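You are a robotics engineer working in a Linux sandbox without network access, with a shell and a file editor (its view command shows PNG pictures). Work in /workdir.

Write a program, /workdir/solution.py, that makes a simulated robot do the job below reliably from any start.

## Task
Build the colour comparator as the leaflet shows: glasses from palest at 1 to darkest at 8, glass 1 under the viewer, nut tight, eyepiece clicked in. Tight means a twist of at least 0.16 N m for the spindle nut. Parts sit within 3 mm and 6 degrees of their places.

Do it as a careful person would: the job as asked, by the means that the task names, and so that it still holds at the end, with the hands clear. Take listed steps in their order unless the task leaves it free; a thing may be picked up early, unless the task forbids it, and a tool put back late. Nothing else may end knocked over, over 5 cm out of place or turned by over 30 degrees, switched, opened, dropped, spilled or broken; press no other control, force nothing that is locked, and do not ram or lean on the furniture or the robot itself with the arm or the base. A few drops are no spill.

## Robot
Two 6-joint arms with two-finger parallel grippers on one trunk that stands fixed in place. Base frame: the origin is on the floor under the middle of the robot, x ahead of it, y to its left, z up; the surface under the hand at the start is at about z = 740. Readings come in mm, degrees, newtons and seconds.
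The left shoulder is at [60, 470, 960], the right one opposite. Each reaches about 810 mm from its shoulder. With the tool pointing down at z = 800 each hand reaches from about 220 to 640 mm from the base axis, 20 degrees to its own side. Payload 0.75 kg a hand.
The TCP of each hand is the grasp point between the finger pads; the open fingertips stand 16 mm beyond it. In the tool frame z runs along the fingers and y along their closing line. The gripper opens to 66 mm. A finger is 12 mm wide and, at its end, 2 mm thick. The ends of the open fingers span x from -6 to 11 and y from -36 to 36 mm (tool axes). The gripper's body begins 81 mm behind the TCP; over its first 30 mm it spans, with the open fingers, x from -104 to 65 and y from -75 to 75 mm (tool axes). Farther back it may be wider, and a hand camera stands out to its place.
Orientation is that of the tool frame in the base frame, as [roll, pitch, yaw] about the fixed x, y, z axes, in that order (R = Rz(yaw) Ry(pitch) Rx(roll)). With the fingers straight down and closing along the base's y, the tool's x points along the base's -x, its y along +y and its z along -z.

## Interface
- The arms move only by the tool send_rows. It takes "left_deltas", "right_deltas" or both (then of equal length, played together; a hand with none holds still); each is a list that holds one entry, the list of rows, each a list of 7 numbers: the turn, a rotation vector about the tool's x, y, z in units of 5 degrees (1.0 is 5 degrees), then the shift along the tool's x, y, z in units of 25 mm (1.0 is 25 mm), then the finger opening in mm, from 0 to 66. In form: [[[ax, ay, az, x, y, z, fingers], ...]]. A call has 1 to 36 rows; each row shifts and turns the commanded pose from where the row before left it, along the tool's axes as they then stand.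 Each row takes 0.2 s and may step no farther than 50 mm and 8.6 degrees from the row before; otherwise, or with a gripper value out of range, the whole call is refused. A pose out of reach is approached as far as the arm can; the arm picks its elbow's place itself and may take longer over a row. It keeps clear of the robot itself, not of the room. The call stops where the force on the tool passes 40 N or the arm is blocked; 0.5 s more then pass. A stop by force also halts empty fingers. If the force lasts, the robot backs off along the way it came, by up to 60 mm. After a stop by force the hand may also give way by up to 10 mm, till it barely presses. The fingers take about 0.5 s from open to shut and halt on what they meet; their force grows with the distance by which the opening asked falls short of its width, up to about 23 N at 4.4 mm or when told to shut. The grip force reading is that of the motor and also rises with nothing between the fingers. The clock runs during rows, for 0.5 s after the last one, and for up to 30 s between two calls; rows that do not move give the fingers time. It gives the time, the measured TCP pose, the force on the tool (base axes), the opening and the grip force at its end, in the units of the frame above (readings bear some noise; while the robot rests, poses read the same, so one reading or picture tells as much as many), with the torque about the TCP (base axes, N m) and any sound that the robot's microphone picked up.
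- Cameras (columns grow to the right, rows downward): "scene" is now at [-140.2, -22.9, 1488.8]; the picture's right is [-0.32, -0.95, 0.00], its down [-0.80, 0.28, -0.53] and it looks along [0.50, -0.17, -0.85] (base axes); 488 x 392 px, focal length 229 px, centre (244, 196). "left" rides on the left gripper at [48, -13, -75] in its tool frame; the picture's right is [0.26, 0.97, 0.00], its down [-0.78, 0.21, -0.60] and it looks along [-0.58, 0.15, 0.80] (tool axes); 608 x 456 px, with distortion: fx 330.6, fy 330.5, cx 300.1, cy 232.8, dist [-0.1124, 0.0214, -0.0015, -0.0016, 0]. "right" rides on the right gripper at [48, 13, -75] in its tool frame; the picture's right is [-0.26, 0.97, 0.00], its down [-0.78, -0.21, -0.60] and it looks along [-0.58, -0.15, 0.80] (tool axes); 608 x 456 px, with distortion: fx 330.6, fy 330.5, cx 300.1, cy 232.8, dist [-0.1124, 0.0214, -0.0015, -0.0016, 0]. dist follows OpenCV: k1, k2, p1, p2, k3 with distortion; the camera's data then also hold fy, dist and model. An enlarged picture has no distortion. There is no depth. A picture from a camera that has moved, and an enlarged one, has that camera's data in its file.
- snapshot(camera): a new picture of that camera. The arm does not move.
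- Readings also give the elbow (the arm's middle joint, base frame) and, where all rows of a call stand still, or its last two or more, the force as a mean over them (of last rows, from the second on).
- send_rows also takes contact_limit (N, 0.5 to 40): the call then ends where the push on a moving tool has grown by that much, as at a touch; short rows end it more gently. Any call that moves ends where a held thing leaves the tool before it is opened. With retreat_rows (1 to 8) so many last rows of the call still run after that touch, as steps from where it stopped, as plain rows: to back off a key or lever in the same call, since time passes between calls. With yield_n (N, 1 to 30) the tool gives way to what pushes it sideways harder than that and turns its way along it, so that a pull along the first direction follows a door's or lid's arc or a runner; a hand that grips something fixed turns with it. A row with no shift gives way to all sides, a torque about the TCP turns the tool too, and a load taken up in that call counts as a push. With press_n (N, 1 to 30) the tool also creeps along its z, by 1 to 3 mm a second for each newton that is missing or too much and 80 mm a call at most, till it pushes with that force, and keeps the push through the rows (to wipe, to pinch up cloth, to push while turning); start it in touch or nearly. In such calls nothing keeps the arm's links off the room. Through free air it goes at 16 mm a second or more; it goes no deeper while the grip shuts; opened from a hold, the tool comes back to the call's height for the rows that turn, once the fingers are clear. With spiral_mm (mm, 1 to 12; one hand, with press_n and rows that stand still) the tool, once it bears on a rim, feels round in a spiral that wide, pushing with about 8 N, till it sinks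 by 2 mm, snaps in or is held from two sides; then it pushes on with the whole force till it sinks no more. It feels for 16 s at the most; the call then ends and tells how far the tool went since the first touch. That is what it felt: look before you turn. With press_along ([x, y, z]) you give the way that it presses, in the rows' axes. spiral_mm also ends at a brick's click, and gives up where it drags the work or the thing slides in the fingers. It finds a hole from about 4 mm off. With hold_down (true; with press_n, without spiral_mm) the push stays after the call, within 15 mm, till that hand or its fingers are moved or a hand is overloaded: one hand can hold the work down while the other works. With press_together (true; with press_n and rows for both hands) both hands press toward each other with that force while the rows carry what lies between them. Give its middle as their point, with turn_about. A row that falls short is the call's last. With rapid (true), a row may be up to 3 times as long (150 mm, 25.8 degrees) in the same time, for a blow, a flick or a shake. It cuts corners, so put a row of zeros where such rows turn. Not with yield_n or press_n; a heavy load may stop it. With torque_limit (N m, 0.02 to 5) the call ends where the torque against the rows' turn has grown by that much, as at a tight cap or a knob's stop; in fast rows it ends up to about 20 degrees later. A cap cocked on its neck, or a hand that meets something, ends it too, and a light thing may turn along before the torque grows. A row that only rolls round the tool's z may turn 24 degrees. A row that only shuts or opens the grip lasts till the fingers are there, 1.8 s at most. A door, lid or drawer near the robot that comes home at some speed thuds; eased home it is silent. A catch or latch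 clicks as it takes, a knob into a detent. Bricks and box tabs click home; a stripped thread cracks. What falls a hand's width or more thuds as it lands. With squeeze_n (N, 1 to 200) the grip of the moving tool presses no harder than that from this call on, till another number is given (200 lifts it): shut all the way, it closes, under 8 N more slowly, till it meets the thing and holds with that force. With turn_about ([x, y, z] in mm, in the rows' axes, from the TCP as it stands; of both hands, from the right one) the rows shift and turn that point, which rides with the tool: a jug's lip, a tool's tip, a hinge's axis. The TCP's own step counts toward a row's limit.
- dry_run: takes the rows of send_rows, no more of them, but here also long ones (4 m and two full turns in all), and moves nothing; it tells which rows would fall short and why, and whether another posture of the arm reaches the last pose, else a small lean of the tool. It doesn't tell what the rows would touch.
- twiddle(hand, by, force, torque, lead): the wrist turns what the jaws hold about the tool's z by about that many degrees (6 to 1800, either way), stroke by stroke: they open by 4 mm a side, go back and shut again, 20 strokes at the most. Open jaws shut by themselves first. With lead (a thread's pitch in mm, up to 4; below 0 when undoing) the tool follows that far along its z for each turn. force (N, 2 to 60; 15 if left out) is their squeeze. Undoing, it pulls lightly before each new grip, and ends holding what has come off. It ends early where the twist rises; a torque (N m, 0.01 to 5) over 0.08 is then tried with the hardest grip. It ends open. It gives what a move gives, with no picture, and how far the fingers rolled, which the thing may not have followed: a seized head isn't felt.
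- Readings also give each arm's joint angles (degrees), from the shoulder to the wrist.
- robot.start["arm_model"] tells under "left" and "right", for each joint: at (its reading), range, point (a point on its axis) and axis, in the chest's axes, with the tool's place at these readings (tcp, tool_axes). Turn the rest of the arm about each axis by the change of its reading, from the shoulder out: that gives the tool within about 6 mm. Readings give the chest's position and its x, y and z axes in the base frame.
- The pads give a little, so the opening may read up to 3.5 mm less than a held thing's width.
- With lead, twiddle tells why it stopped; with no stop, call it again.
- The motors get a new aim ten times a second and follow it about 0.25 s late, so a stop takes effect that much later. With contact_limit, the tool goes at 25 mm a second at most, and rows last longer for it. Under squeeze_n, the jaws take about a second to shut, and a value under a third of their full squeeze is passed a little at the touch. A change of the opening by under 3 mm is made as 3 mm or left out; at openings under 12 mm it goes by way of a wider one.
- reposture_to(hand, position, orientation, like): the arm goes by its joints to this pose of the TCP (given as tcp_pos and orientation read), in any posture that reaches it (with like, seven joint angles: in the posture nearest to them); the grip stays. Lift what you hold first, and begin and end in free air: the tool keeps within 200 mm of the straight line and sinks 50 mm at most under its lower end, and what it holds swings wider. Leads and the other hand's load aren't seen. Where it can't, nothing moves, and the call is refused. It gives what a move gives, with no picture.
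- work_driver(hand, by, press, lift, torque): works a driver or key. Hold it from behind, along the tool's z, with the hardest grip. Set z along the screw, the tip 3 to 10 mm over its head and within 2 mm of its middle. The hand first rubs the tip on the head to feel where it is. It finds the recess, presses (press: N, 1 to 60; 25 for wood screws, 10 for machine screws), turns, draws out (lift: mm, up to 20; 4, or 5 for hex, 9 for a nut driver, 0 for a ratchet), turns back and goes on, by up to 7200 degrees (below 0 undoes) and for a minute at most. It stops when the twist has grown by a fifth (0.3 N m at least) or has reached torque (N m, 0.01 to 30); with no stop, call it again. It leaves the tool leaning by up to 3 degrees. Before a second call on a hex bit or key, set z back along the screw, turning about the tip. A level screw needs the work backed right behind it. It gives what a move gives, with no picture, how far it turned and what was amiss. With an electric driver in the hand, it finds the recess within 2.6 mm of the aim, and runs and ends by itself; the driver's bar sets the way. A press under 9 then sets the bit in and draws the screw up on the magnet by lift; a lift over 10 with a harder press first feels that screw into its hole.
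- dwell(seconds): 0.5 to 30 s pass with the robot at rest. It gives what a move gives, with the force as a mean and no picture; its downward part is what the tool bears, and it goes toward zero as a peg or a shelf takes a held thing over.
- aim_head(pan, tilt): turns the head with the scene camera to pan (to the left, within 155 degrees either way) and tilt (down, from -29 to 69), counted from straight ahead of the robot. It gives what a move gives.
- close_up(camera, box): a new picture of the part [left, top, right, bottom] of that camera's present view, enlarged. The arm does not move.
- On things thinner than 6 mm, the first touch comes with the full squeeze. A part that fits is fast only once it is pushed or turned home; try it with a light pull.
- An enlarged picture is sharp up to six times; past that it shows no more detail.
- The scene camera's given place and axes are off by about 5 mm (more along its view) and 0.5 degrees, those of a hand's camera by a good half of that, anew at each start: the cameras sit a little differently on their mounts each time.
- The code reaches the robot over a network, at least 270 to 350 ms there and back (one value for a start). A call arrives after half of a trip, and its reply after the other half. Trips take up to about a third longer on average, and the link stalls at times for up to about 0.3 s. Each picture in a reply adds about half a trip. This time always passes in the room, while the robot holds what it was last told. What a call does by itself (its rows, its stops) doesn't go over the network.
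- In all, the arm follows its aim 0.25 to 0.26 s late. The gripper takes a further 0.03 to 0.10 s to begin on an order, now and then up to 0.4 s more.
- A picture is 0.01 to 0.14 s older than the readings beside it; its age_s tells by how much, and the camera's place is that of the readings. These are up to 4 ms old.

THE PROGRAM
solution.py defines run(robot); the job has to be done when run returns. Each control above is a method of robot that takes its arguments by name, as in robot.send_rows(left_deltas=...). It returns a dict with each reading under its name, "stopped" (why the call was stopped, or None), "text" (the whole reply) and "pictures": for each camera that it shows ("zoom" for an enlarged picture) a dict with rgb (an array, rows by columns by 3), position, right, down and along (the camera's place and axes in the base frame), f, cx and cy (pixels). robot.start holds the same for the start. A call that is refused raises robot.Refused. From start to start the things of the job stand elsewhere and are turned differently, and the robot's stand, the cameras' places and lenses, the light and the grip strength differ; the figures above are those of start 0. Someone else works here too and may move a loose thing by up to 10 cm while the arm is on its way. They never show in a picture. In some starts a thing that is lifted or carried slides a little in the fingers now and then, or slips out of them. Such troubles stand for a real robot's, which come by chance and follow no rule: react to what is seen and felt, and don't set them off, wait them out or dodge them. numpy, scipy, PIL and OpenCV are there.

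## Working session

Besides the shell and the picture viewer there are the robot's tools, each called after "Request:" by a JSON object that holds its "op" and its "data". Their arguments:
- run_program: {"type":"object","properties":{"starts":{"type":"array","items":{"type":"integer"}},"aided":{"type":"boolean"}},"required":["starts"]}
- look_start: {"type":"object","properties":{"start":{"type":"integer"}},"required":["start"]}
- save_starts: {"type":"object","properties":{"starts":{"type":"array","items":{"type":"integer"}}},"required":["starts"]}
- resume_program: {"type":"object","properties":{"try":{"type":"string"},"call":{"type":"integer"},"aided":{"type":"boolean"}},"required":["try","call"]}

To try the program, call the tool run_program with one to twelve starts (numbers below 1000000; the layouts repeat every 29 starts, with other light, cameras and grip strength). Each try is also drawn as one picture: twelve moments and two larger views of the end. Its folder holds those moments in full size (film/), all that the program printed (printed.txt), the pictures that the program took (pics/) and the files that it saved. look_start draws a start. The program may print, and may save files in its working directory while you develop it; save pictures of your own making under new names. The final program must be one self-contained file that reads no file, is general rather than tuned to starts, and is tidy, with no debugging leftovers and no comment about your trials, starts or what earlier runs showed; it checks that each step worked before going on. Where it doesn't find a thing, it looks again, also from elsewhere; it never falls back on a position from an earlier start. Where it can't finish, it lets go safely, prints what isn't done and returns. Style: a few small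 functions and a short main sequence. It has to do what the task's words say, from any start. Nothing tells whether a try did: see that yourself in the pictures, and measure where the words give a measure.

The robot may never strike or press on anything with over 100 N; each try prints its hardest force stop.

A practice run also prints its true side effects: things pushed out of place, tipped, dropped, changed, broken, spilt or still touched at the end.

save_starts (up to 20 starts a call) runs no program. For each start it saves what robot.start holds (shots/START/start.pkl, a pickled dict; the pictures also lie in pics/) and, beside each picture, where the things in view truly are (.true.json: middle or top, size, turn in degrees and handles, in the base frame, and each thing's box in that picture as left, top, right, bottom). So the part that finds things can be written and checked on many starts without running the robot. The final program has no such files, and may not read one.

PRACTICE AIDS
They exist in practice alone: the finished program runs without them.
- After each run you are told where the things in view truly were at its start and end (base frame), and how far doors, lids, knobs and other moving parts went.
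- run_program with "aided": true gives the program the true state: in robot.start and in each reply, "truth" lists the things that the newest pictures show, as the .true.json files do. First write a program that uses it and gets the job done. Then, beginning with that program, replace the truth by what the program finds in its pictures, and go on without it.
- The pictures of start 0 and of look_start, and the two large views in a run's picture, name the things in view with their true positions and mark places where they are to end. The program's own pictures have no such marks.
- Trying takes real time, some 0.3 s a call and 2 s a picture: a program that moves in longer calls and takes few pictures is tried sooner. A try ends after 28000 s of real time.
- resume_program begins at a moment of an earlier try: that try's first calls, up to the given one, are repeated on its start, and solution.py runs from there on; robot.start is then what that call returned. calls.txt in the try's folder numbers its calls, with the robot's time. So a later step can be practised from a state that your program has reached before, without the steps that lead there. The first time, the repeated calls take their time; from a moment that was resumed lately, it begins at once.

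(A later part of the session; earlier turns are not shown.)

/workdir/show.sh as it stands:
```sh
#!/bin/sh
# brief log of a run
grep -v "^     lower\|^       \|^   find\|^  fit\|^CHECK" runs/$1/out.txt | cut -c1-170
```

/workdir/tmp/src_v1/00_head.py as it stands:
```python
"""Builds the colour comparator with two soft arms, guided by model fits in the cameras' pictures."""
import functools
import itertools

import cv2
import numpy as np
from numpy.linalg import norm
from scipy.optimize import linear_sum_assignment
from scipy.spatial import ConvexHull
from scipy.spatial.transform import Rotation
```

View /workdir/tmp/m.png

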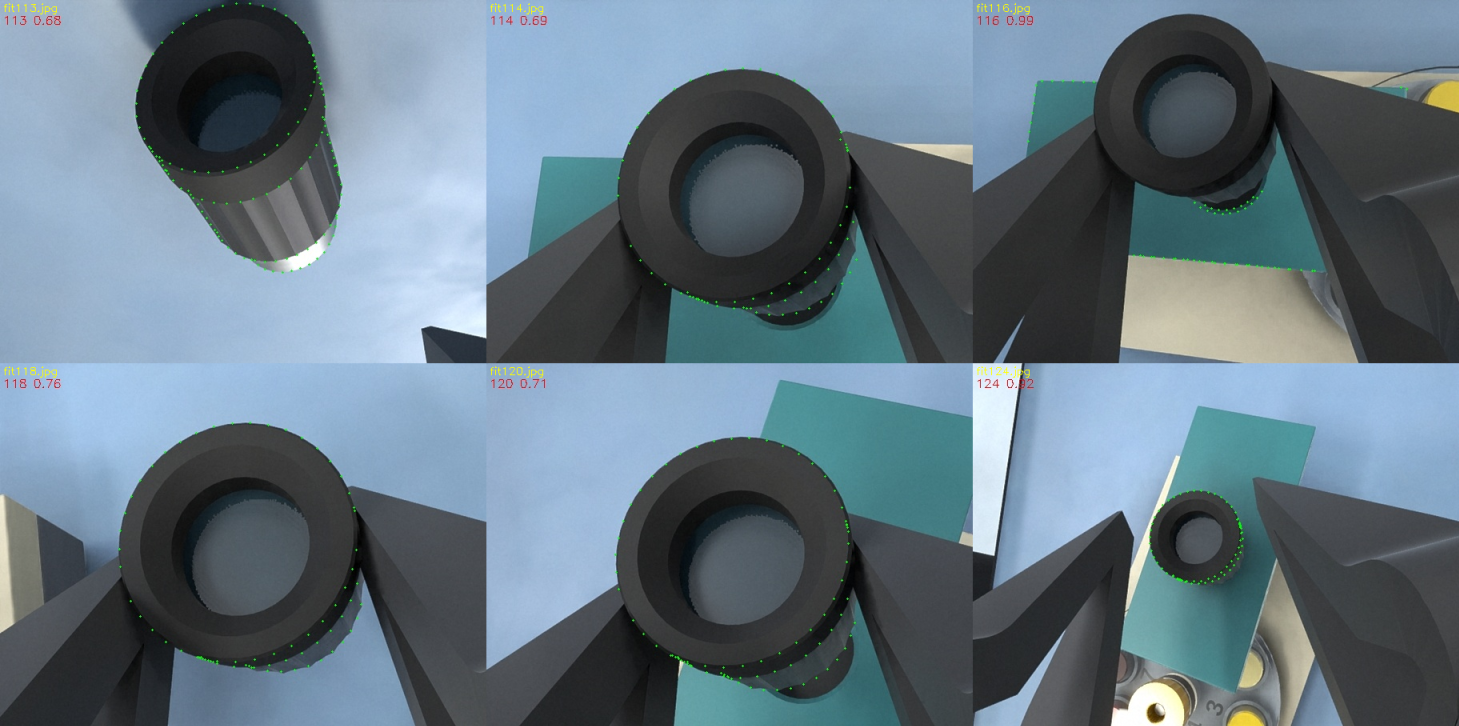

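```bash
cd /workdir && ./show.sh 034_start2 | grep -v "^   truth.*glass\|glance \[\]" | awk '/STEP place_base/,/STEP mount_white/' ; echo; ./show.sh 034_start2 | grep "route\|seat\|TROUB\|glance \[(\|cinch" | tail -32 | cut -c1-70 | paste - - ; echo; ./show.sh 034_start3 | grep -v "glance \[\]" | awk '/STEP place_base/,/STEP mount_wheel/' ; ./show.sh 034_start3 | grep "route\|seat\|TROUB\|glance \[(\|truth" | tail -33 | cut -c1-80 | paste - -
```

```text
STEP place_base clock 87.7 call 39 real 118 cpu 8
  tow [-160  -20] cost 11.1, staying inf []
   [59] send_rows STOPPED: stopped in row 9 (right hand): the held thing left the tool; the commanded pose is now the measured one
TROUBLE stopped in row 9 (right hand): the held thing left the tool; the commanded pose is now the measured one
  tow [-120    0] cost 10.8, staying inf []
  tow [0 0] cost 4.3, staying 4.3 []
   truth base [402.0, -74.0, 792.0] yaw 158.0 tilt 0 [740.0, 844.0]
STEP mount_filter clock 173.6 call 99 real 253 cpu 29
  route filter right (0, 0) cost 0.0 + 0.0 None
  seat filter [2.41 0.71 5.05] tilt 6.2 yaw 179.9
TROUBLE the filter does not sit right
  route filter right (-12, 0) cost 0.1 + 0.2 None
  seat filter [-0.36 -0.27 -0.05] tilt 1.0 yaw -90.0
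   truth filter [401.0, -72.0, 776.0] yaw 21.0 tilt 0 [770.0, 783.0]
STEP mount_wheel clock 276.4 call 168 real 402 cpu 39
  route wheel left (-36, 0) cost 4.7 + 1.7 None
  seat wheel [-0.58  0.32 -0.3 ] tilt 0.1 yaw 150.1
   truth wheel [440.0, -88.0, 795.0] yaw 129.0 tilt 0 [785.0, 804.0]
STEP turn_wheel_True clock 336.4 call 201 real 496 cpu 42
  seat wheel [-0.41  0.32 -0.34] tilt 0.3 yaw 150.1
  tab [ 0  0  0  0 24  0  0  0]
  seat wheel [-0.32 -0.29  0.02] tilt 0.3 yaw -0.2
  tab [26  0  0  0  0  0  0  0]
   truth base [402.0, -74.0, 792.0] yaw 158.0 tilt 0 [740.0, 844.0]
   truth wheel [439.0, -88.0, 795.0] yaw 158.0 tilt 0 [785.0, 804.0]
STEP mount_white clock 373.0 call 220 real 551 cpu 46

  seat white [0.73 0.2  0.28] tilt 0.1 yaw -165.0	  route cream left (24, 0) cost 0.7 + 0.9 None
  seat cream [0.19 0.19 0.36] tilt 0.2 yaw 135.0	  route yellow right (24, 0) cost 0.5 + 0.5 None
  seat yellow [0.07 0.49 0.02] tilt 0.2 yaw 165.0	  route gold left (-36, 0) cost 1.2 + 2.0 None
  seat gold [0.21 0.49 2.1 ] tilt 0.5 yaw 75.0	  route orange right (12, 0) cost 0.3 + 0.2 None
  seat orange [-0.54 -0.2  -0.02] tilt 0.4 yaw -150.0	  route red left (0, 0) cost 0.1 + 5.0 (array([285.,  35., 739.]), 0)
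  route red right (0, 0) cost 0.0 + 0.0 None	  seat red [ 0.25 -0.38 -0.21] tilt 1.4 yaw 150.0
  route brown left (0, 0) cost 0.0 + 5.3 (array([285.,  35., 739.]), 0	  route brown right (0, 0) cost 0.0 + 0.0 None
  seat brown [-0.31 -0.24 -0.02] tilt 1.1 yaw 135.0	  route black left (24, 0) cost 0.7 + 1.6 None
  seat black [0.02 0.31 0.  ] tilt 0.5 yaw -120.0	  seat wheel [-0.12 -0.21  0.02] tilt 0.3 yaw 0.2
  route cover right (0, 0) cost 0.0 + 0.0 None	  seat cover [-0.31 -0.1  -1.21] tilt 0.1 yaw 180.0
  route nut right (0, 0) cost 0.1 + 0.0 None	  seat nut [-0.22  0.26 -1.79] tilt 0.7 yaw -105.0
  cinch [0.23 0.28 0.36]	  seat nut [-0.36 -0.56 -1.49] tilt 0.7 yaw 0.0
  route cell right (0, 0) cost 0.0 + 0.0 None	  seat cell [-0.11  0.02  0.14] tilt 0.3 yaw -165.0
  route shield right (0, 0) cost 0.0 + 2.0 None	  seat shield [-0.64 -1.27 -1.72] tilt 1.1 yaw -150.0
  route viewer right (0, 0) cost 0.2 + 0.2 None	TROUBLE the viewer does not go in
  route viewer right (-12, 0) cost 0.2 + 0.3 None	TROUBLE the viewer does not go in

STEP place_base clock 90.3 call 39 real 124 cpu 8
  tow [-140    0] cost 9.3, staying inf []
   [59] send_rows STOPPED: stopped in row 12 (left hand): the held thing left the tool; the commanded pose is now the measured one
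TROUBLE stopped in row 12 (left hand): the held thing left the tool; the commanded pose is now the measured one
  tow [-60   0] cost 8.8, staying inf []
  tow [0 0] cost 3.7, staying 3.7 []
   truth base [419.0, -16.0, 792.0] yaw -69.0 tilt 0 [740.0, 844.0]
STEP mount_filter clock 172.2 call 98 real 251 cpu 28
  route filter left (12, 0) cost 0.2 + 0.2 None
  seat filter [-0.03 -0.19 -0.17] tilt 1.2 yaw 90.0
   truth filter [420.0, -19.0, 776.0] yaw -54.0 tilt 0 [770.0, 783.0]
STEP mount_wheel clock 218.8 call 124 real 313 cpu 30
  route wheel left (12, 0) cost 0.1 + 0.1 None	  seat wheel [ 0.41  0.4  -0.  ] tilt 0.1 yaw -134.8
   truth wheel [405.0, 21.0, 795.0] yaw 66.0 tilt 0 [785.0, 804.0]	  seat wheel [ 0.36  0.23 -0.06] tilt 0.4 yaw -134.9
  seat wheel [0.16 0.35 0.08] tilt 0.2 yaw 0.2	   truth base [419.0, -16.0, 792.0] yaw -69.0 tilt 0 [740.0, 844.0]
   truth wheel [405.0, 20.0, 795.0] yaw -69.0 tilt 0 [785.0, 804.0]	  route white left (12, 0) cost 0.2 + 0.2 None
  seat white [-0.71  0.03  0.46] tilt 0.1 yaw 15.0	   truth white [420.0, -18.0, 796.0] yaw 138.0 tilt 0 [789.0, 803.0]
  route cream left (24, 0) cost 0.5 + 0.6 None	  seat cream [-0.32 -0.45  0.27] tilt 0.1 yaw 75.0
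   truth cream [390.0, -17.0, 796.0] yaw -71.0 tilt 0 [789.0, 803.0]	  route yellow left (0, 0) cost 0.0 + 0.0 None
  seat yellow [ 0.28 -0.22  0.29] tilt 0.8 yaw 45.0	   truth yellow [366.0, 5.0, 796.0] yaw 11.0 tilt 0 [789.0, 803.0]
  route gold left (0, 0) cost 0.0 + 0.0 None	  seat gold [ 0.53  0.16 -0.02] tilt 0.9 yaw 75.0
   truth gold [367.0, 39.0, 796.0] yaw 107.0 tilt 0 [789.0, 803.0]	  route orange left (0, 0) cost 0.0 + 0.1 None
  seat orange [0.18 0.4  0.26] tilt 1.2 yaw 60.0	   truth orange [392.0, 61.0, 796.0] yaw -61.0 tilt 0 [789.0, 803.0]
  route red left (0, 0) cost 0.1 + 0.0 None	  seat red [0.26 0.41 0.23] tilt 1.4 yaw 75.0
   truth red [424.0, 58.0, 796.0] yaw 29.0 tilt 0 [789.0, 803.0]	  route brown left (12, 0) cost 0.2 + 0.2 None
  seat brown [-0.36  0.18  1.09] tilt 3.9 yaw 105.1	   truth brown [446.0, 32.0, 796.0] yaw -73.0 tilt 0 [789.0, 803.0]
  route black left (-24, 0) cost 0.5 + 1.4 None	  seat black [1.64 0.31 8.79] tilt 0.5 yaw -180.0
TROUBLE the black does not sit right	  route black right (12, 0) cost 0.3 + 0.2 None
TROUBLE the wheel is not where it was	
```

```bash
cd /workdir && ls && wc -l src/*.py && cat solution.py
```

```text
__pycache__
an_c.py
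an_j.py
an_j2.py
an_j3.py
an_k.py
an_l.py
an_s.py
calls.py
dev.py
dev2.py
devmount.py
dims.py
g_base.py
g_finger.py
g_parts.py
geo.py
mock.py
montage.py
out.txt
pics
plantest.py
runs
shots
show.sh
simarm.py
solution.py
src
start0
sv.py
svtest.py
tmp
vis.py
   12 src/00_head.py
  149 src/10_geometry.py
  118 src/15_parts.py
  164 src/20_arm.py
  144 src/30_view.py
   87 src/40_eye.py
  138 src/45_survey.py
  207 src/50_plan.py
  228 src/60_worker.py
  246 src/70_job.py
 1493 total
import sys; sys.path.insert(0,'/workdir')
from dev2 import *
import vis
LIMIT.update(seconds=3000,calls=1500)
@dev
def run(robot):
    hook(robot,3); vis.run(robot)
```

```bash
cd /workdir && cat src/00_head.py src/10_geometry.py src/15_parts.py src/20_arm.py
```

```text
"""Builds the colour comparator with two soft arms, guided by model fits in the cameras' pictures."""
import collections
import contextlib
import functools
import itertools

import cv2
import numpy as np
from numpy.linalg import norm
from scipy.spatial import ConvexHull
from scipy.spatial.transform import Rotation


# ---------------------------------------------------------------- poses and shapes

def pose(turn=np.eye(3), shift=(0, 0, 0)):
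    matrix = np.eye(4)
    matrix[:3, :3], matrix[:3, 3] = turn, shift
    return matrix


def at(x=0, y=0, z=0, yaw=0):
    return pose(turn_by([0, 0, yaw]), [x, y, z])


def inverse(T):
    return pose(T[:3, :3].T, -T[:3, :3].T @ T[:3, 3])


def apply(T, points):
    return np.asarray(points, float) @ T[:3, :3].T + T[:3, 3]


def turn_by(degrees):
    return cv2.Rodrigues(np.radians(np.asarray(degrees, float)))[0]


def turn_of(R):
    return Rotation.from_matrix(R[:3, :3]).as_rotvec(degrees=True)


def nudged(T, step):
    """T shifted by step[:3] and turned about its own origin by step[3:], both in outer axes."""
    return pose(turn_by(step[3:]) @ T[:3, :3], T[:3, 3] + step[:3])


def gap(goal, T):
    """The step with which nudged() takes T to goal."""
    return np.r_[goal[:3, 3] - T[:3, 3], turn_of(goal[:3, :3] @ T[:3, :3].T)]


def slopes(function, x):
    """How the pose that a function gives changes with each of its arguments."""
    T = function(x)
    return np.array([gap(function(x + 0.01 * axis), T) for axis in np.eye(len(x))]).T * 100


def yaw_of(T):
    return np.degrees(np.arctan2(T[1, 0], T[0, 0]))


def tilt_of(T):
    return np.degrees(np.arccos(np.clip(T[2, 2], -1, 1)))


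def wrap(degrees):
    return (degrees + 180) % 360 - 180


def unit(vectors):
    return vectors / (norm(vectors, axis=-1, keepdims=True) + 1e-12)


class Solid:
    """A convex body, given by its corners."""

    def __init__(self, corners):
        self.corners = np.array(corners, float)
        self.faces = np.unique(ConvexHull(self.corners).equations.round(4), axis=0)
        self.middle = self.corners.mean(0)
        self.radius = norm(self.corners - self.middle, axis=1).max()

    def clearance(self, points):
        return (points @ self.faces[:, :3].T + self.faces[:, 3]).max(1)

    def hides(self, points, eye, margin):
        """Which of the points the body, grown by the margin, hides from the eye."""
        start = points @ self.faces[:, :3].T + self.faces[:, 3] - margin
        slope = (eye - points) @ self.faces[:, :3].T
        cut = -start / np.where(np.abs(slope) < 1e-9, 1e-9, slope)
        enter = np.where(slope < 0, cut, 0).max(1)
        leave = np.where(slope < 0, 1, cut).min(1)
        return np.maximum(enter, 0) < np.minimum(leave, 1)


class Shape:
    """The edges by which a part is seen and the solids which it fills; z is its axis."""

    def __init__(self):
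        self.points, self.ways, self.inward = np.zeros((3, 0, 3))
        self.rounds, self.solids = [], []

    def add(self, points, ways, inward=None):
        self.points = np.vstack([self.points, points])
        self.ways = np.vstack([self.ways, ways])
        self.inward = np.vstack([self.inward, 0 * points if inward is None else inward])
        return self

    def ring(self, r, z, x=0, y=0, sunk=False):
        """A circular edge; of one sunk in a hole only the half far from the eye is used."""
        a = np.linspace(0, 2 * np.pi, int(16 + 1.6 * r), endpoint=False)
        out = np.c_[np.cos(a), np.sin(a), 0 * a]
        return self.add(out * r + [x, y, z], np.cross([0, 0, 1], out), -out if sunk else None)

    def line(self, a, b):
        return self.add(*line_samples(np.array(a, float), np.array(b, float)))

    def drum(self, r, z0, z1, x=0, y=0, rims=(0, 1), sides=True, bevel=0.0):
        """An upright cylinder."""
        a = np.linspace(0, 2 * np.pi, 24, endpoint=False)
        self.solids.append(Solid([[x + r * np.cos(t), y + r * np.sin(t), z] for t in a for z in (z0 + bevel, z1 - bevel)]))
        for rim in rims:
            self.ring(r, (z0 + bevel, z1 - bevel)[rim], x, y)
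            if bevel:
                self.ring(r - bevel, (z0, z1)[rim], x, y)
        if sides:
            self.rounds.append((r, z0 + bevel, z1 - bevel, x, y))
        return self

    def block(self, x, y, z, edges=True):
        corners = np.array(list(itertools.product(x, y, z)), float)
        self.solids.append(Solid(corners))
        for a, b in itertools.combinations(corners, 2):
            if edges and np.count_nonzero(a - b) == 1:
                self.line(a, b)
        return self

    def outline(self, eye):
        """Points and directions of the edges that show to an eye, all in the part's frame."""
        points, ways = [self.points], [self.ways]
        for r, z0, z1, x, y in self.rounds:
            bearing = np.arctan2(eye[1] - y, eye[0] - x)
            spread = np.arccos(min(1, r / np.hypot(eye[0] - x, eye[1] - y)))
            for a in (bearing - spread, bearing + spread) if spread > 0.3 else ():
                foot = np.array([x + r * np.cos(a), y + r * np.sin(a), z0])
                more = line_samples(foot, foot + [0, 0, z1 - z0])
                points.append(more[0]), ways.append(more[1])
        points, ways = np.vstack(points), np.vstack(ways)
        hidden = np.zeros(len(points), bool)
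        for solid in self.solids:
            hidden |= solid.hides(points, eye, -0.3)
        sunk = np.flatnonzero(self.inward.any(1))
        hidden[sunk] = np.sum(self.inward[sunk] * (eye - points[sunk]), axis=1) < 0
        return points[~hidden], ways[~hidden]


def line_samples(a, b):
    count = int(5 + norm(b - a) / 4)
    share = (np.arange(count)[:, None] + 0.5) / count
    return a + share * (b - a), np.tile(unit(b - a), (count, 1))



# ---------------------------------------------------------------- the parts, in millimetres from the middle of their foot

TABLE = 740
GLASSES = ["white", "cream", "yellow", "gold", "orange", "red", "brown", "black"]
CUPS = [at(yaw=-45 * k) @ at(42, 0, 4.85) for k in range(8)]


def base_shape():
    shape = Shape().block((-105, 105), (-66, 66), (0, 34))
    shape.drum(12, 34, 44, -40, rims=[1]).drum(4, 44, 87, -40, rims=[]).ring(2.8, 88, -40)
    shape.drum(4, 34, 102.5, 88, rims=[]).ring(2.5, 104, 88)
    return shape.ring(16.2, 34, 2).ring(17.2, 34, 52)


def wheel_shape():
    shape = Shape().drum(58, 0, 4, rims=[1], sides=False).drum(12, 4, 19, rims=[1]).ring(4.4, 19)
    for cup in CUPS:
        shape.drum(13.55, 4, 10.6, *cup[:2, 3], rims=[1], sides=False).ring(7.5, 4.85, *cup[:2, 3], sunk=True)
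    return shape


def cover_shape():
    shape = Shape().drum(56, 1.1, 3.1, rims=[1], sides=False).drum(13.1, 5.8, 15.4)
    return shape.ring(56, 1.2)


def round_shapes():
    return {"filter": Shape().drum(15, 0, 13, bevel=0.8),
            "nut": Shape().drum(13.8, 3.7, 15).drum(8.6, 0, 3.7, sides=False, rims=[0]).ring(4.85, 15),
            "cell": Shape().drum(16.3, 0, 68.5, rims=[0]).drum(16.5, 68.5, 73.5).ring(15, 75),
            "shield": Shape().drum(20.5, 0, 70).ring(18, 70),
            "eyepiece": Shape().drum(10.9, 0.6, 10.6, rims=[0]).drum(13.8, 10.6, 32.8, rims=[0]).drum(15, 32.8, 41),
            **{name: Shape().drum(10, 0, 14, bevel=0.8) for name in GLASSES}}


# By part: half its width where it is gripped and the fingertips' height there; what it sits on, where, and how deep.
FITTING = {"base": (12, 37, None, None, 0),
           "filter": (15, 5.5, "base", at(2, 0, 30), 4),
           "wheel": (12, 8, "base", at(-40, 0, 44), 44),
           **{name: (10, 6.5, "wheel", cup, 5.75) for name, cup in zip(GLASSES, CUPS)},
           "cover": (13, 6, "base", at(-40, 0, 64), 24),
           "nut": (14, 5.5, "base", at(-40, 0, 88), 1),
           "cell": (16.5, 58, "base", at(52, 0, 22.7), 11.3),
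           "shield": (20.5, 52, "base", at(52, 0, 34.7), 63),
           "viewer": (26, 11, "base", at(42.5, 0, 95), 9.7),
           "eyepiece": (14, 19, "viewer", at(-6.5, 0, 15.4), 10.6)}


class Part:
    """A part and its pose; once it is mounted, it keeps its place on its anchor."""

    def __init__(self, name, shape, parts):
        self.name, self.shape = name, shape
        self.radius, self.grip, anchor, self.seat, self.depth = FITTING[name]
        self.anchor, self.mounted, self.place = parts.get(anchor), False, None
        self.corners = np.vstack([solid.corners for solid in shape.solids])
        self.height, self.span = self.corners[:, 2].max(), norm(self.corners[:, :2], axis=1).max()
        self.tries = collections.Counter()
        self.spins = np.array([at(-40 * (name == "base"), yaw=yaw) for yaw in range(0, 360, 360 if name == "viewer" else 15)])

    @property
    def pose(self):
        return self.anchor.pose @ self.place if self.mounted else self.place

    @pose.setter
    def pose(self, T):
        if self.mounted:
            self.place = self.place @ at(yaw=yaw_of(inverse(self.pose) @ T))
            self.anchor.pose = T @ inverse(self.place)
        else:
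            self.place = T

    def seated(self, T):
        """The place on its anchor which the part has when it sits on its seat, turned as in T."""
        return self.seat @ at(yaw=yaw_of(inverse(self.anchor.pose @ self.seat) @ T))

    def resting(self, yaw=0, tilt=0):
        """The pose of the part when it rests on the table with its middle over the origin."""
        T = at(yaw=yaw) @ pose(turn_by([0, tilt, 0])) @ at(z=-self.height / 2)
        return at(z=TABLE - apply(T, self.corners)[:, 2].min()) @ T

    def level(self):
        """Takes the part, or what carries it, to rest flat on the table."""
        if self.mounted:
            return self.anchor.level()
        T, lying = self.place, tilt_of(self.place) > 45
        yaw = np.degrees(np.arctan2(T[1, 2], T[0, 2])) if lying else yaw_of(T)
        self.place = at(*apply(T, [0, 0, self.height / 2])[:2]) @ self.resting(yaw, 88 * lying)

    def bodies(self, T=None):
        return [(solid, self.pose if T is None else T) for solid in self.shape.solids]


def make_parts():
    viewer = Shape().block((-55.5, 55.5), (-25.8, 25.8), (0, 26)).ring(12.3, 26, -6.5).ring(11.2, 25.8, -6.5)
    shapes = dict(round_shapes(), base=base_shape(), wheel=wheel_shape(), cover=cover_shape(), viewer=viewer)
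    parts = {}
    for name in FITTING:
        parts[name] = Part(name, shapes[name], parts)
    return parts


def finger_solids(opening):
    """The two fingers in the tool frame."""
    sections = [(16, -2.2, 7.8, 0, 1.5), (-25, -15.1, 16.7, 3.2, 18.5), (-43, -21, 30, 4.5, 22), (-60, -25, 30, 5, 23)]
    return [Solid([(x, side * (opening / 2 + y), z) for z, *edges in pair for x in edges[:2] for y in edges[2:]])
            for side in (1, -1) for pair in itertools.pairwise(sections)]


def fingertip_shape(opening):
    shape = Shape()
    for side in (1, -1):
        corners = np.array([(-12, 2.4, -15), (-2.2, 0, 16), (7.8, 0, 16), (7.8, 1.45, 16), (14.5, 14.4, -15)])
        corners = (corners + [0, opening / 2, 0]) * [1, side, 1]
        shape.line(*corners[:2]).line(*corners[1:3]).line(*corners[3:])
    return shape


# ---------------------------------------------------------------- the arms

DOWN = np.diag([-1.0, 1, -1])
AXES = np.eye(3)[[2, 1, 1, 2, 1, 2]]
LINKS = np.array([[0, 0, 0], [59.55, 0, 300], [0, 0, 0], [0, 0, 300], [0, 0, 0], [0, 0, 199.75]])
JOINT_RANGE = np.array([[-150, -60, 30, -110, 15, -165], [150, 66, 165, 110, 120, 165]])
SAG = np.array([0, -0.29, -0.06, 0, 0, 0])
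FRICTION = np.array([0.09, 0.95, 0.3, 0.12, 0.12, 0.12])
STIFFNESS = np.array([np.inf, 3.5, 5, np.inf, np.inf, np.inf])


def forward(shoulder, joints):
    R, place = np.eye(3), np.array(shoulder, float)
    for axis, angle, link in zip(AXES, joints, LINKS):
        R = R @ turn_by(axis * angle)
        place = place + R @ link
    return pose(R, place)


def backward(shoulder, T):
    """The joint angles for one hand pose or for many; out of reach, the arm comes out all but stretched."""
    x, y, z = np.moveaxis(T[..., :3, 3] - LINKS[5, 2] * T[..., :3, 2] - shoulder, -1, 0)
    upper, fore, crank = norm(LINKS[1]), LINKS[3, 2], np.arctan2(LINKS[1, 0], LINKS[1, 2])
    bend = np.arccos(np.clip((x * x + y * y + z * z - upper ** 2 - fore ** 2) / (2 * upper * fore), -1, 0.98))
    lift = np.arctan2(np.hypot(x, y), z) - np.arctan2(fore * np.sin(bend), upper + fore * np.cos(bend))
    angles = np.stack([np.arctan2(y, x), lift + bend], -1)
    R = Rotation.from_euler("ZY", angles.reshape(-1, 2)).inv().as_matrix().reshape(*x.shape, 3, 3) @ T[..., :3, :3]
    wrist = np.arctan2(R[..., 1, 2], R[..., 0, 2]), np.arccos(R[..., 2, 2].clip(-1, 1)), np.arctan2(R[..., 2, 1], -R[..., 2, 0])
    return np.degrees(np.stack([np.arctan2(y, x), lift - crank, bend + crank, *wrist], -1))


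def lead(joints, way):
    """How far the command has to be ahead of the joints for them to slide that way, or to rest where way is 0."""
    upper, fore = np.radians([joints[1], joints[1] + joints[2]])
    reach = LINKS[1, 0] * np.cos(upper) + LINKS[1, 2] * np.sin(upper) + LINKS[3, 2] * np.sin(fore)
    return (SAG + way * FRICTION) * [1, reach / 450, 1, 1, 1, 1]


class Trouble(Exception):
    """Something is not as it was expected."""


class Arm:
    """One arm, moved by its true pose: it allows for the joints' friction and for their errors of reading."""

    def __init__(self, robot, side):
        self.robot, self.side = robot, side
        model = robot.start["arm_model"][side]
        self.shoulder = np.array(model["point"][1]) + robot.start["chest position"]
        self.opening, self.offsets, self.heard = 66, np.zeros(6), ""
        self.read(robot.start)
        self.aim, self.way = self.joints, np.zeros(6)

    def read(self, reply):
        turn = Rotation.from_euler("xyz", reply[self.side + "_orientation"], degrees=True).as_matrix()
        self.joints = backward(self.shoulder, pose(turn, reply[self.side + "_tcp_pos"]))
        self.width, self.force = reply[self.side + "_width"], np.array(reply[self.side + "_contact_force"])
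        self.twist, self.heard = reply[self.side + "_moment"][2], self.heard + str(reply.get("heard", ""))
        return reply

    @property
    def hand(self):
        return forward(self.shoulder, self.joints + self.offsets)

    def strain(self, T):
        """How awkward hand poses are for the arm; infinite where they are out of its reach."""
        joints = backward(self.shoulder, T)
        room = np.minimum(joints - JOINT_RANGE[0], JOINT_RANGE[1] - joints)
        cost = np.maximum(0, 1 - room / [10, 10, 25, 30, 20, 90]) ** 2 @ [1, 1, 2.5, 1, 1.5, 1]
        return np.where(room.min(-1) > 0, cost + np.abs(joints[..., 5]) / 1000, np.inf)

    def off_body(self, points):
        return points[:, 0].min() > 165 and norm(points[:, :2] - self.shoulder[:2], axis=1).min() > 140

    def send(self, aims, **options):
        """Plays joint aims as rows; gives the last reply."""
        for first in range(0, len(aims), 36):
            poses = [forward(self.shoulder, aim) for aim in [self.aim, *aims[first:first + 36]]]
            steps = [inverse(a) @ b for a, b in zip(poses, poses[1:])]
            rows = [[*(turn_of(step) / 5).tolist(), *(step[:3, 3] / 25).tolist(), self.opening] for step in steps]
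            try:
                reply = self.read(self.robot.send_rows(**{self.side + "_deltas": [rows]}, **options))
            except self.robot.Refused as refusal:
                raise Trouble(refusal) from refusal
            self.aim = aims[first:first + 36][-1]
            if reply["stopped"]:
                self.aim, self.way = self.joints, np.zeros(6)
                if "torque" not in reply["stopped"]:
                    raise Trouble(reply["stopped"])
                break
        return reply

    def follow(self, path, rest=0, gain=1.0):
        """Goes through true joint angles, each joint aimed ahead by its friction, and then rests for some rows.

        Of what the joints miss at the end, the share gain is made up for in later moves."""
        path, aims = np.array([self.joints, *(np.array(path) - self.offsets)]), []
        idle = np.ptp(path, axis=0) < [1e-6, 1e-6, 1e-6, -1, -1, -1]
        for here, there in zip(path, path[1:]):
            way = np.where(np.abs(there - here) > 0.02, np.sign(there - here), self.way) * ~idle
            if way[1] != self.way[1]:
                aims.append(here + lead(here, way))
            aims.append(there + lead(there, way))
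            self.way = way
        self.send(self.spaced(aims) + aims[-1:] * rest)
        self.aim = self.aim + gain * np.clip(self.joints + lead(self.joints, self.way) - self.aim, -2, 2)

    def spaced(self, aims):
        """The same aims, with more between those that are too far apart for a row."""
        rows = []
        for a, b in zip([self.aim, *aims], aims):
            step = gap(forward(self.shoulder, b), forward(self.shoulder, a))
            rows += list(np.linspace(a, b, 2 + int(max(norm(step[:3]) / 45, norm(step[3:]) / 8, abs(b - a)[5] / 8)))[1:])
        return rows

    def line(self, start, goal, stride):
        """Joint angles along a straight line; the hand turns as the joints would take it."""
        a, b = backward(self.shoulder, start), backward(self.shoulder, goal)
        count = 1 + int(max(norm(goal[:3, 3] - start[:3, 3]) / stride, np.abs(b - a).max() / 7.5))
        return [backward(self.shoulder, pose(forward(self.shoulder, a + share * (b - a))[:3, :3],
                                             start[:3, 3] + share * (goal - start)[:3, 3]))
                for share in np.arange(1, count + 1) / count]

    def move(self, *goals, stride=36, rest=1, gain=1.0):
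        legs = zip([self.hand, *goals], goals)
        self.follow([joints for a, b in legs for joints in self.line(a, b, stride)], rest, gain)

    def lower(self, goal, heights):
        """Comes down on the goal by these heights. The shoulder never turns back, and the wrist does the fine aiming."""
        final, weights = backward(self.shoulder, goal), np.array([10, 10, 10, 1, 1, 1])
        for height in heights:
            joints, drop = self.joints + self.offsets, self.hand[2, 3] - goal[2, 3] - height
            if drop < 0.7:
                continue
            joints = np.where((np.abs(final - joints) > [0.25, 999, 0.35, 999, 999, 999]) & (height > 4), final, joints)
            J = weights[:, None] * slopes(lambda q: forward(self.shoulder, q), joints) * [0, 1, 0, 1, 1, 1]
            step = np.linalg.lstsq(J, weights * gap(at(z=height) @ goal, forward(self.shoulder, joints)), rcond=None)[0]
            self.follow([joints + step], gain=0.5)
            log("     lower", height, gap(self.hand, at(z=height) @ goal), self.force)

    def wiggle(self, radius):
        """Takes the fingertips round a small circle with the wrist alone."""
        J = slopes(lambda q: forward(self.shoulder, q), self.joints + self.offsets)[:2, 3:5]
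        circle = [radius * np.array([np.cos(a), np.sin(a)]) for a in np.radians(np.arange(0, 361, 40))]
        self.send([self.aim + np.r_[0, 0, 0, np.linalg.lstsq(J, spot, rcond=0.2)[0], 0] for spot in circle] + [self.aim])

    def roll_to(self, angle, **options):
        """Turns the last joint alone; tells whether it went all the way."""
        return not self.send(self.spaced([np.r_[self.aim[:5], angle]]), **options)["stopped"]

    def bear(self, newtons):
        """Bears straight down with about that force, or lets up."""
        wrist = slopes(lambda q: forward(self.shoulder, q) @ at(*-LINKS[5]), self.joints)[:3]
        tip = slopes(lambda q: forward(self.shoulder, q), self.joints + self.offsets)[:3]
        self.aim = self.aim + (self.joints - np.degrees(self.force @ wrist) / 1000 / STIFFNESS - self.aim) * [0, 1, 1, 0, 0, 0]
        self.way = np.array([0, 1, 1, 0, 0, 0]) * (newtons > 0)
        load = lead(self.joints, self.way) - np.degrees(newtons * tip[2]) / 1000 / STIFFNESS
        self.send(list(np.linspace(self.aim, self.joints + load, 3 + newtons // 6)[1:]))

    def grip(self, opening):
        self.opening = float(opening)
        self.send([self.aim])
```

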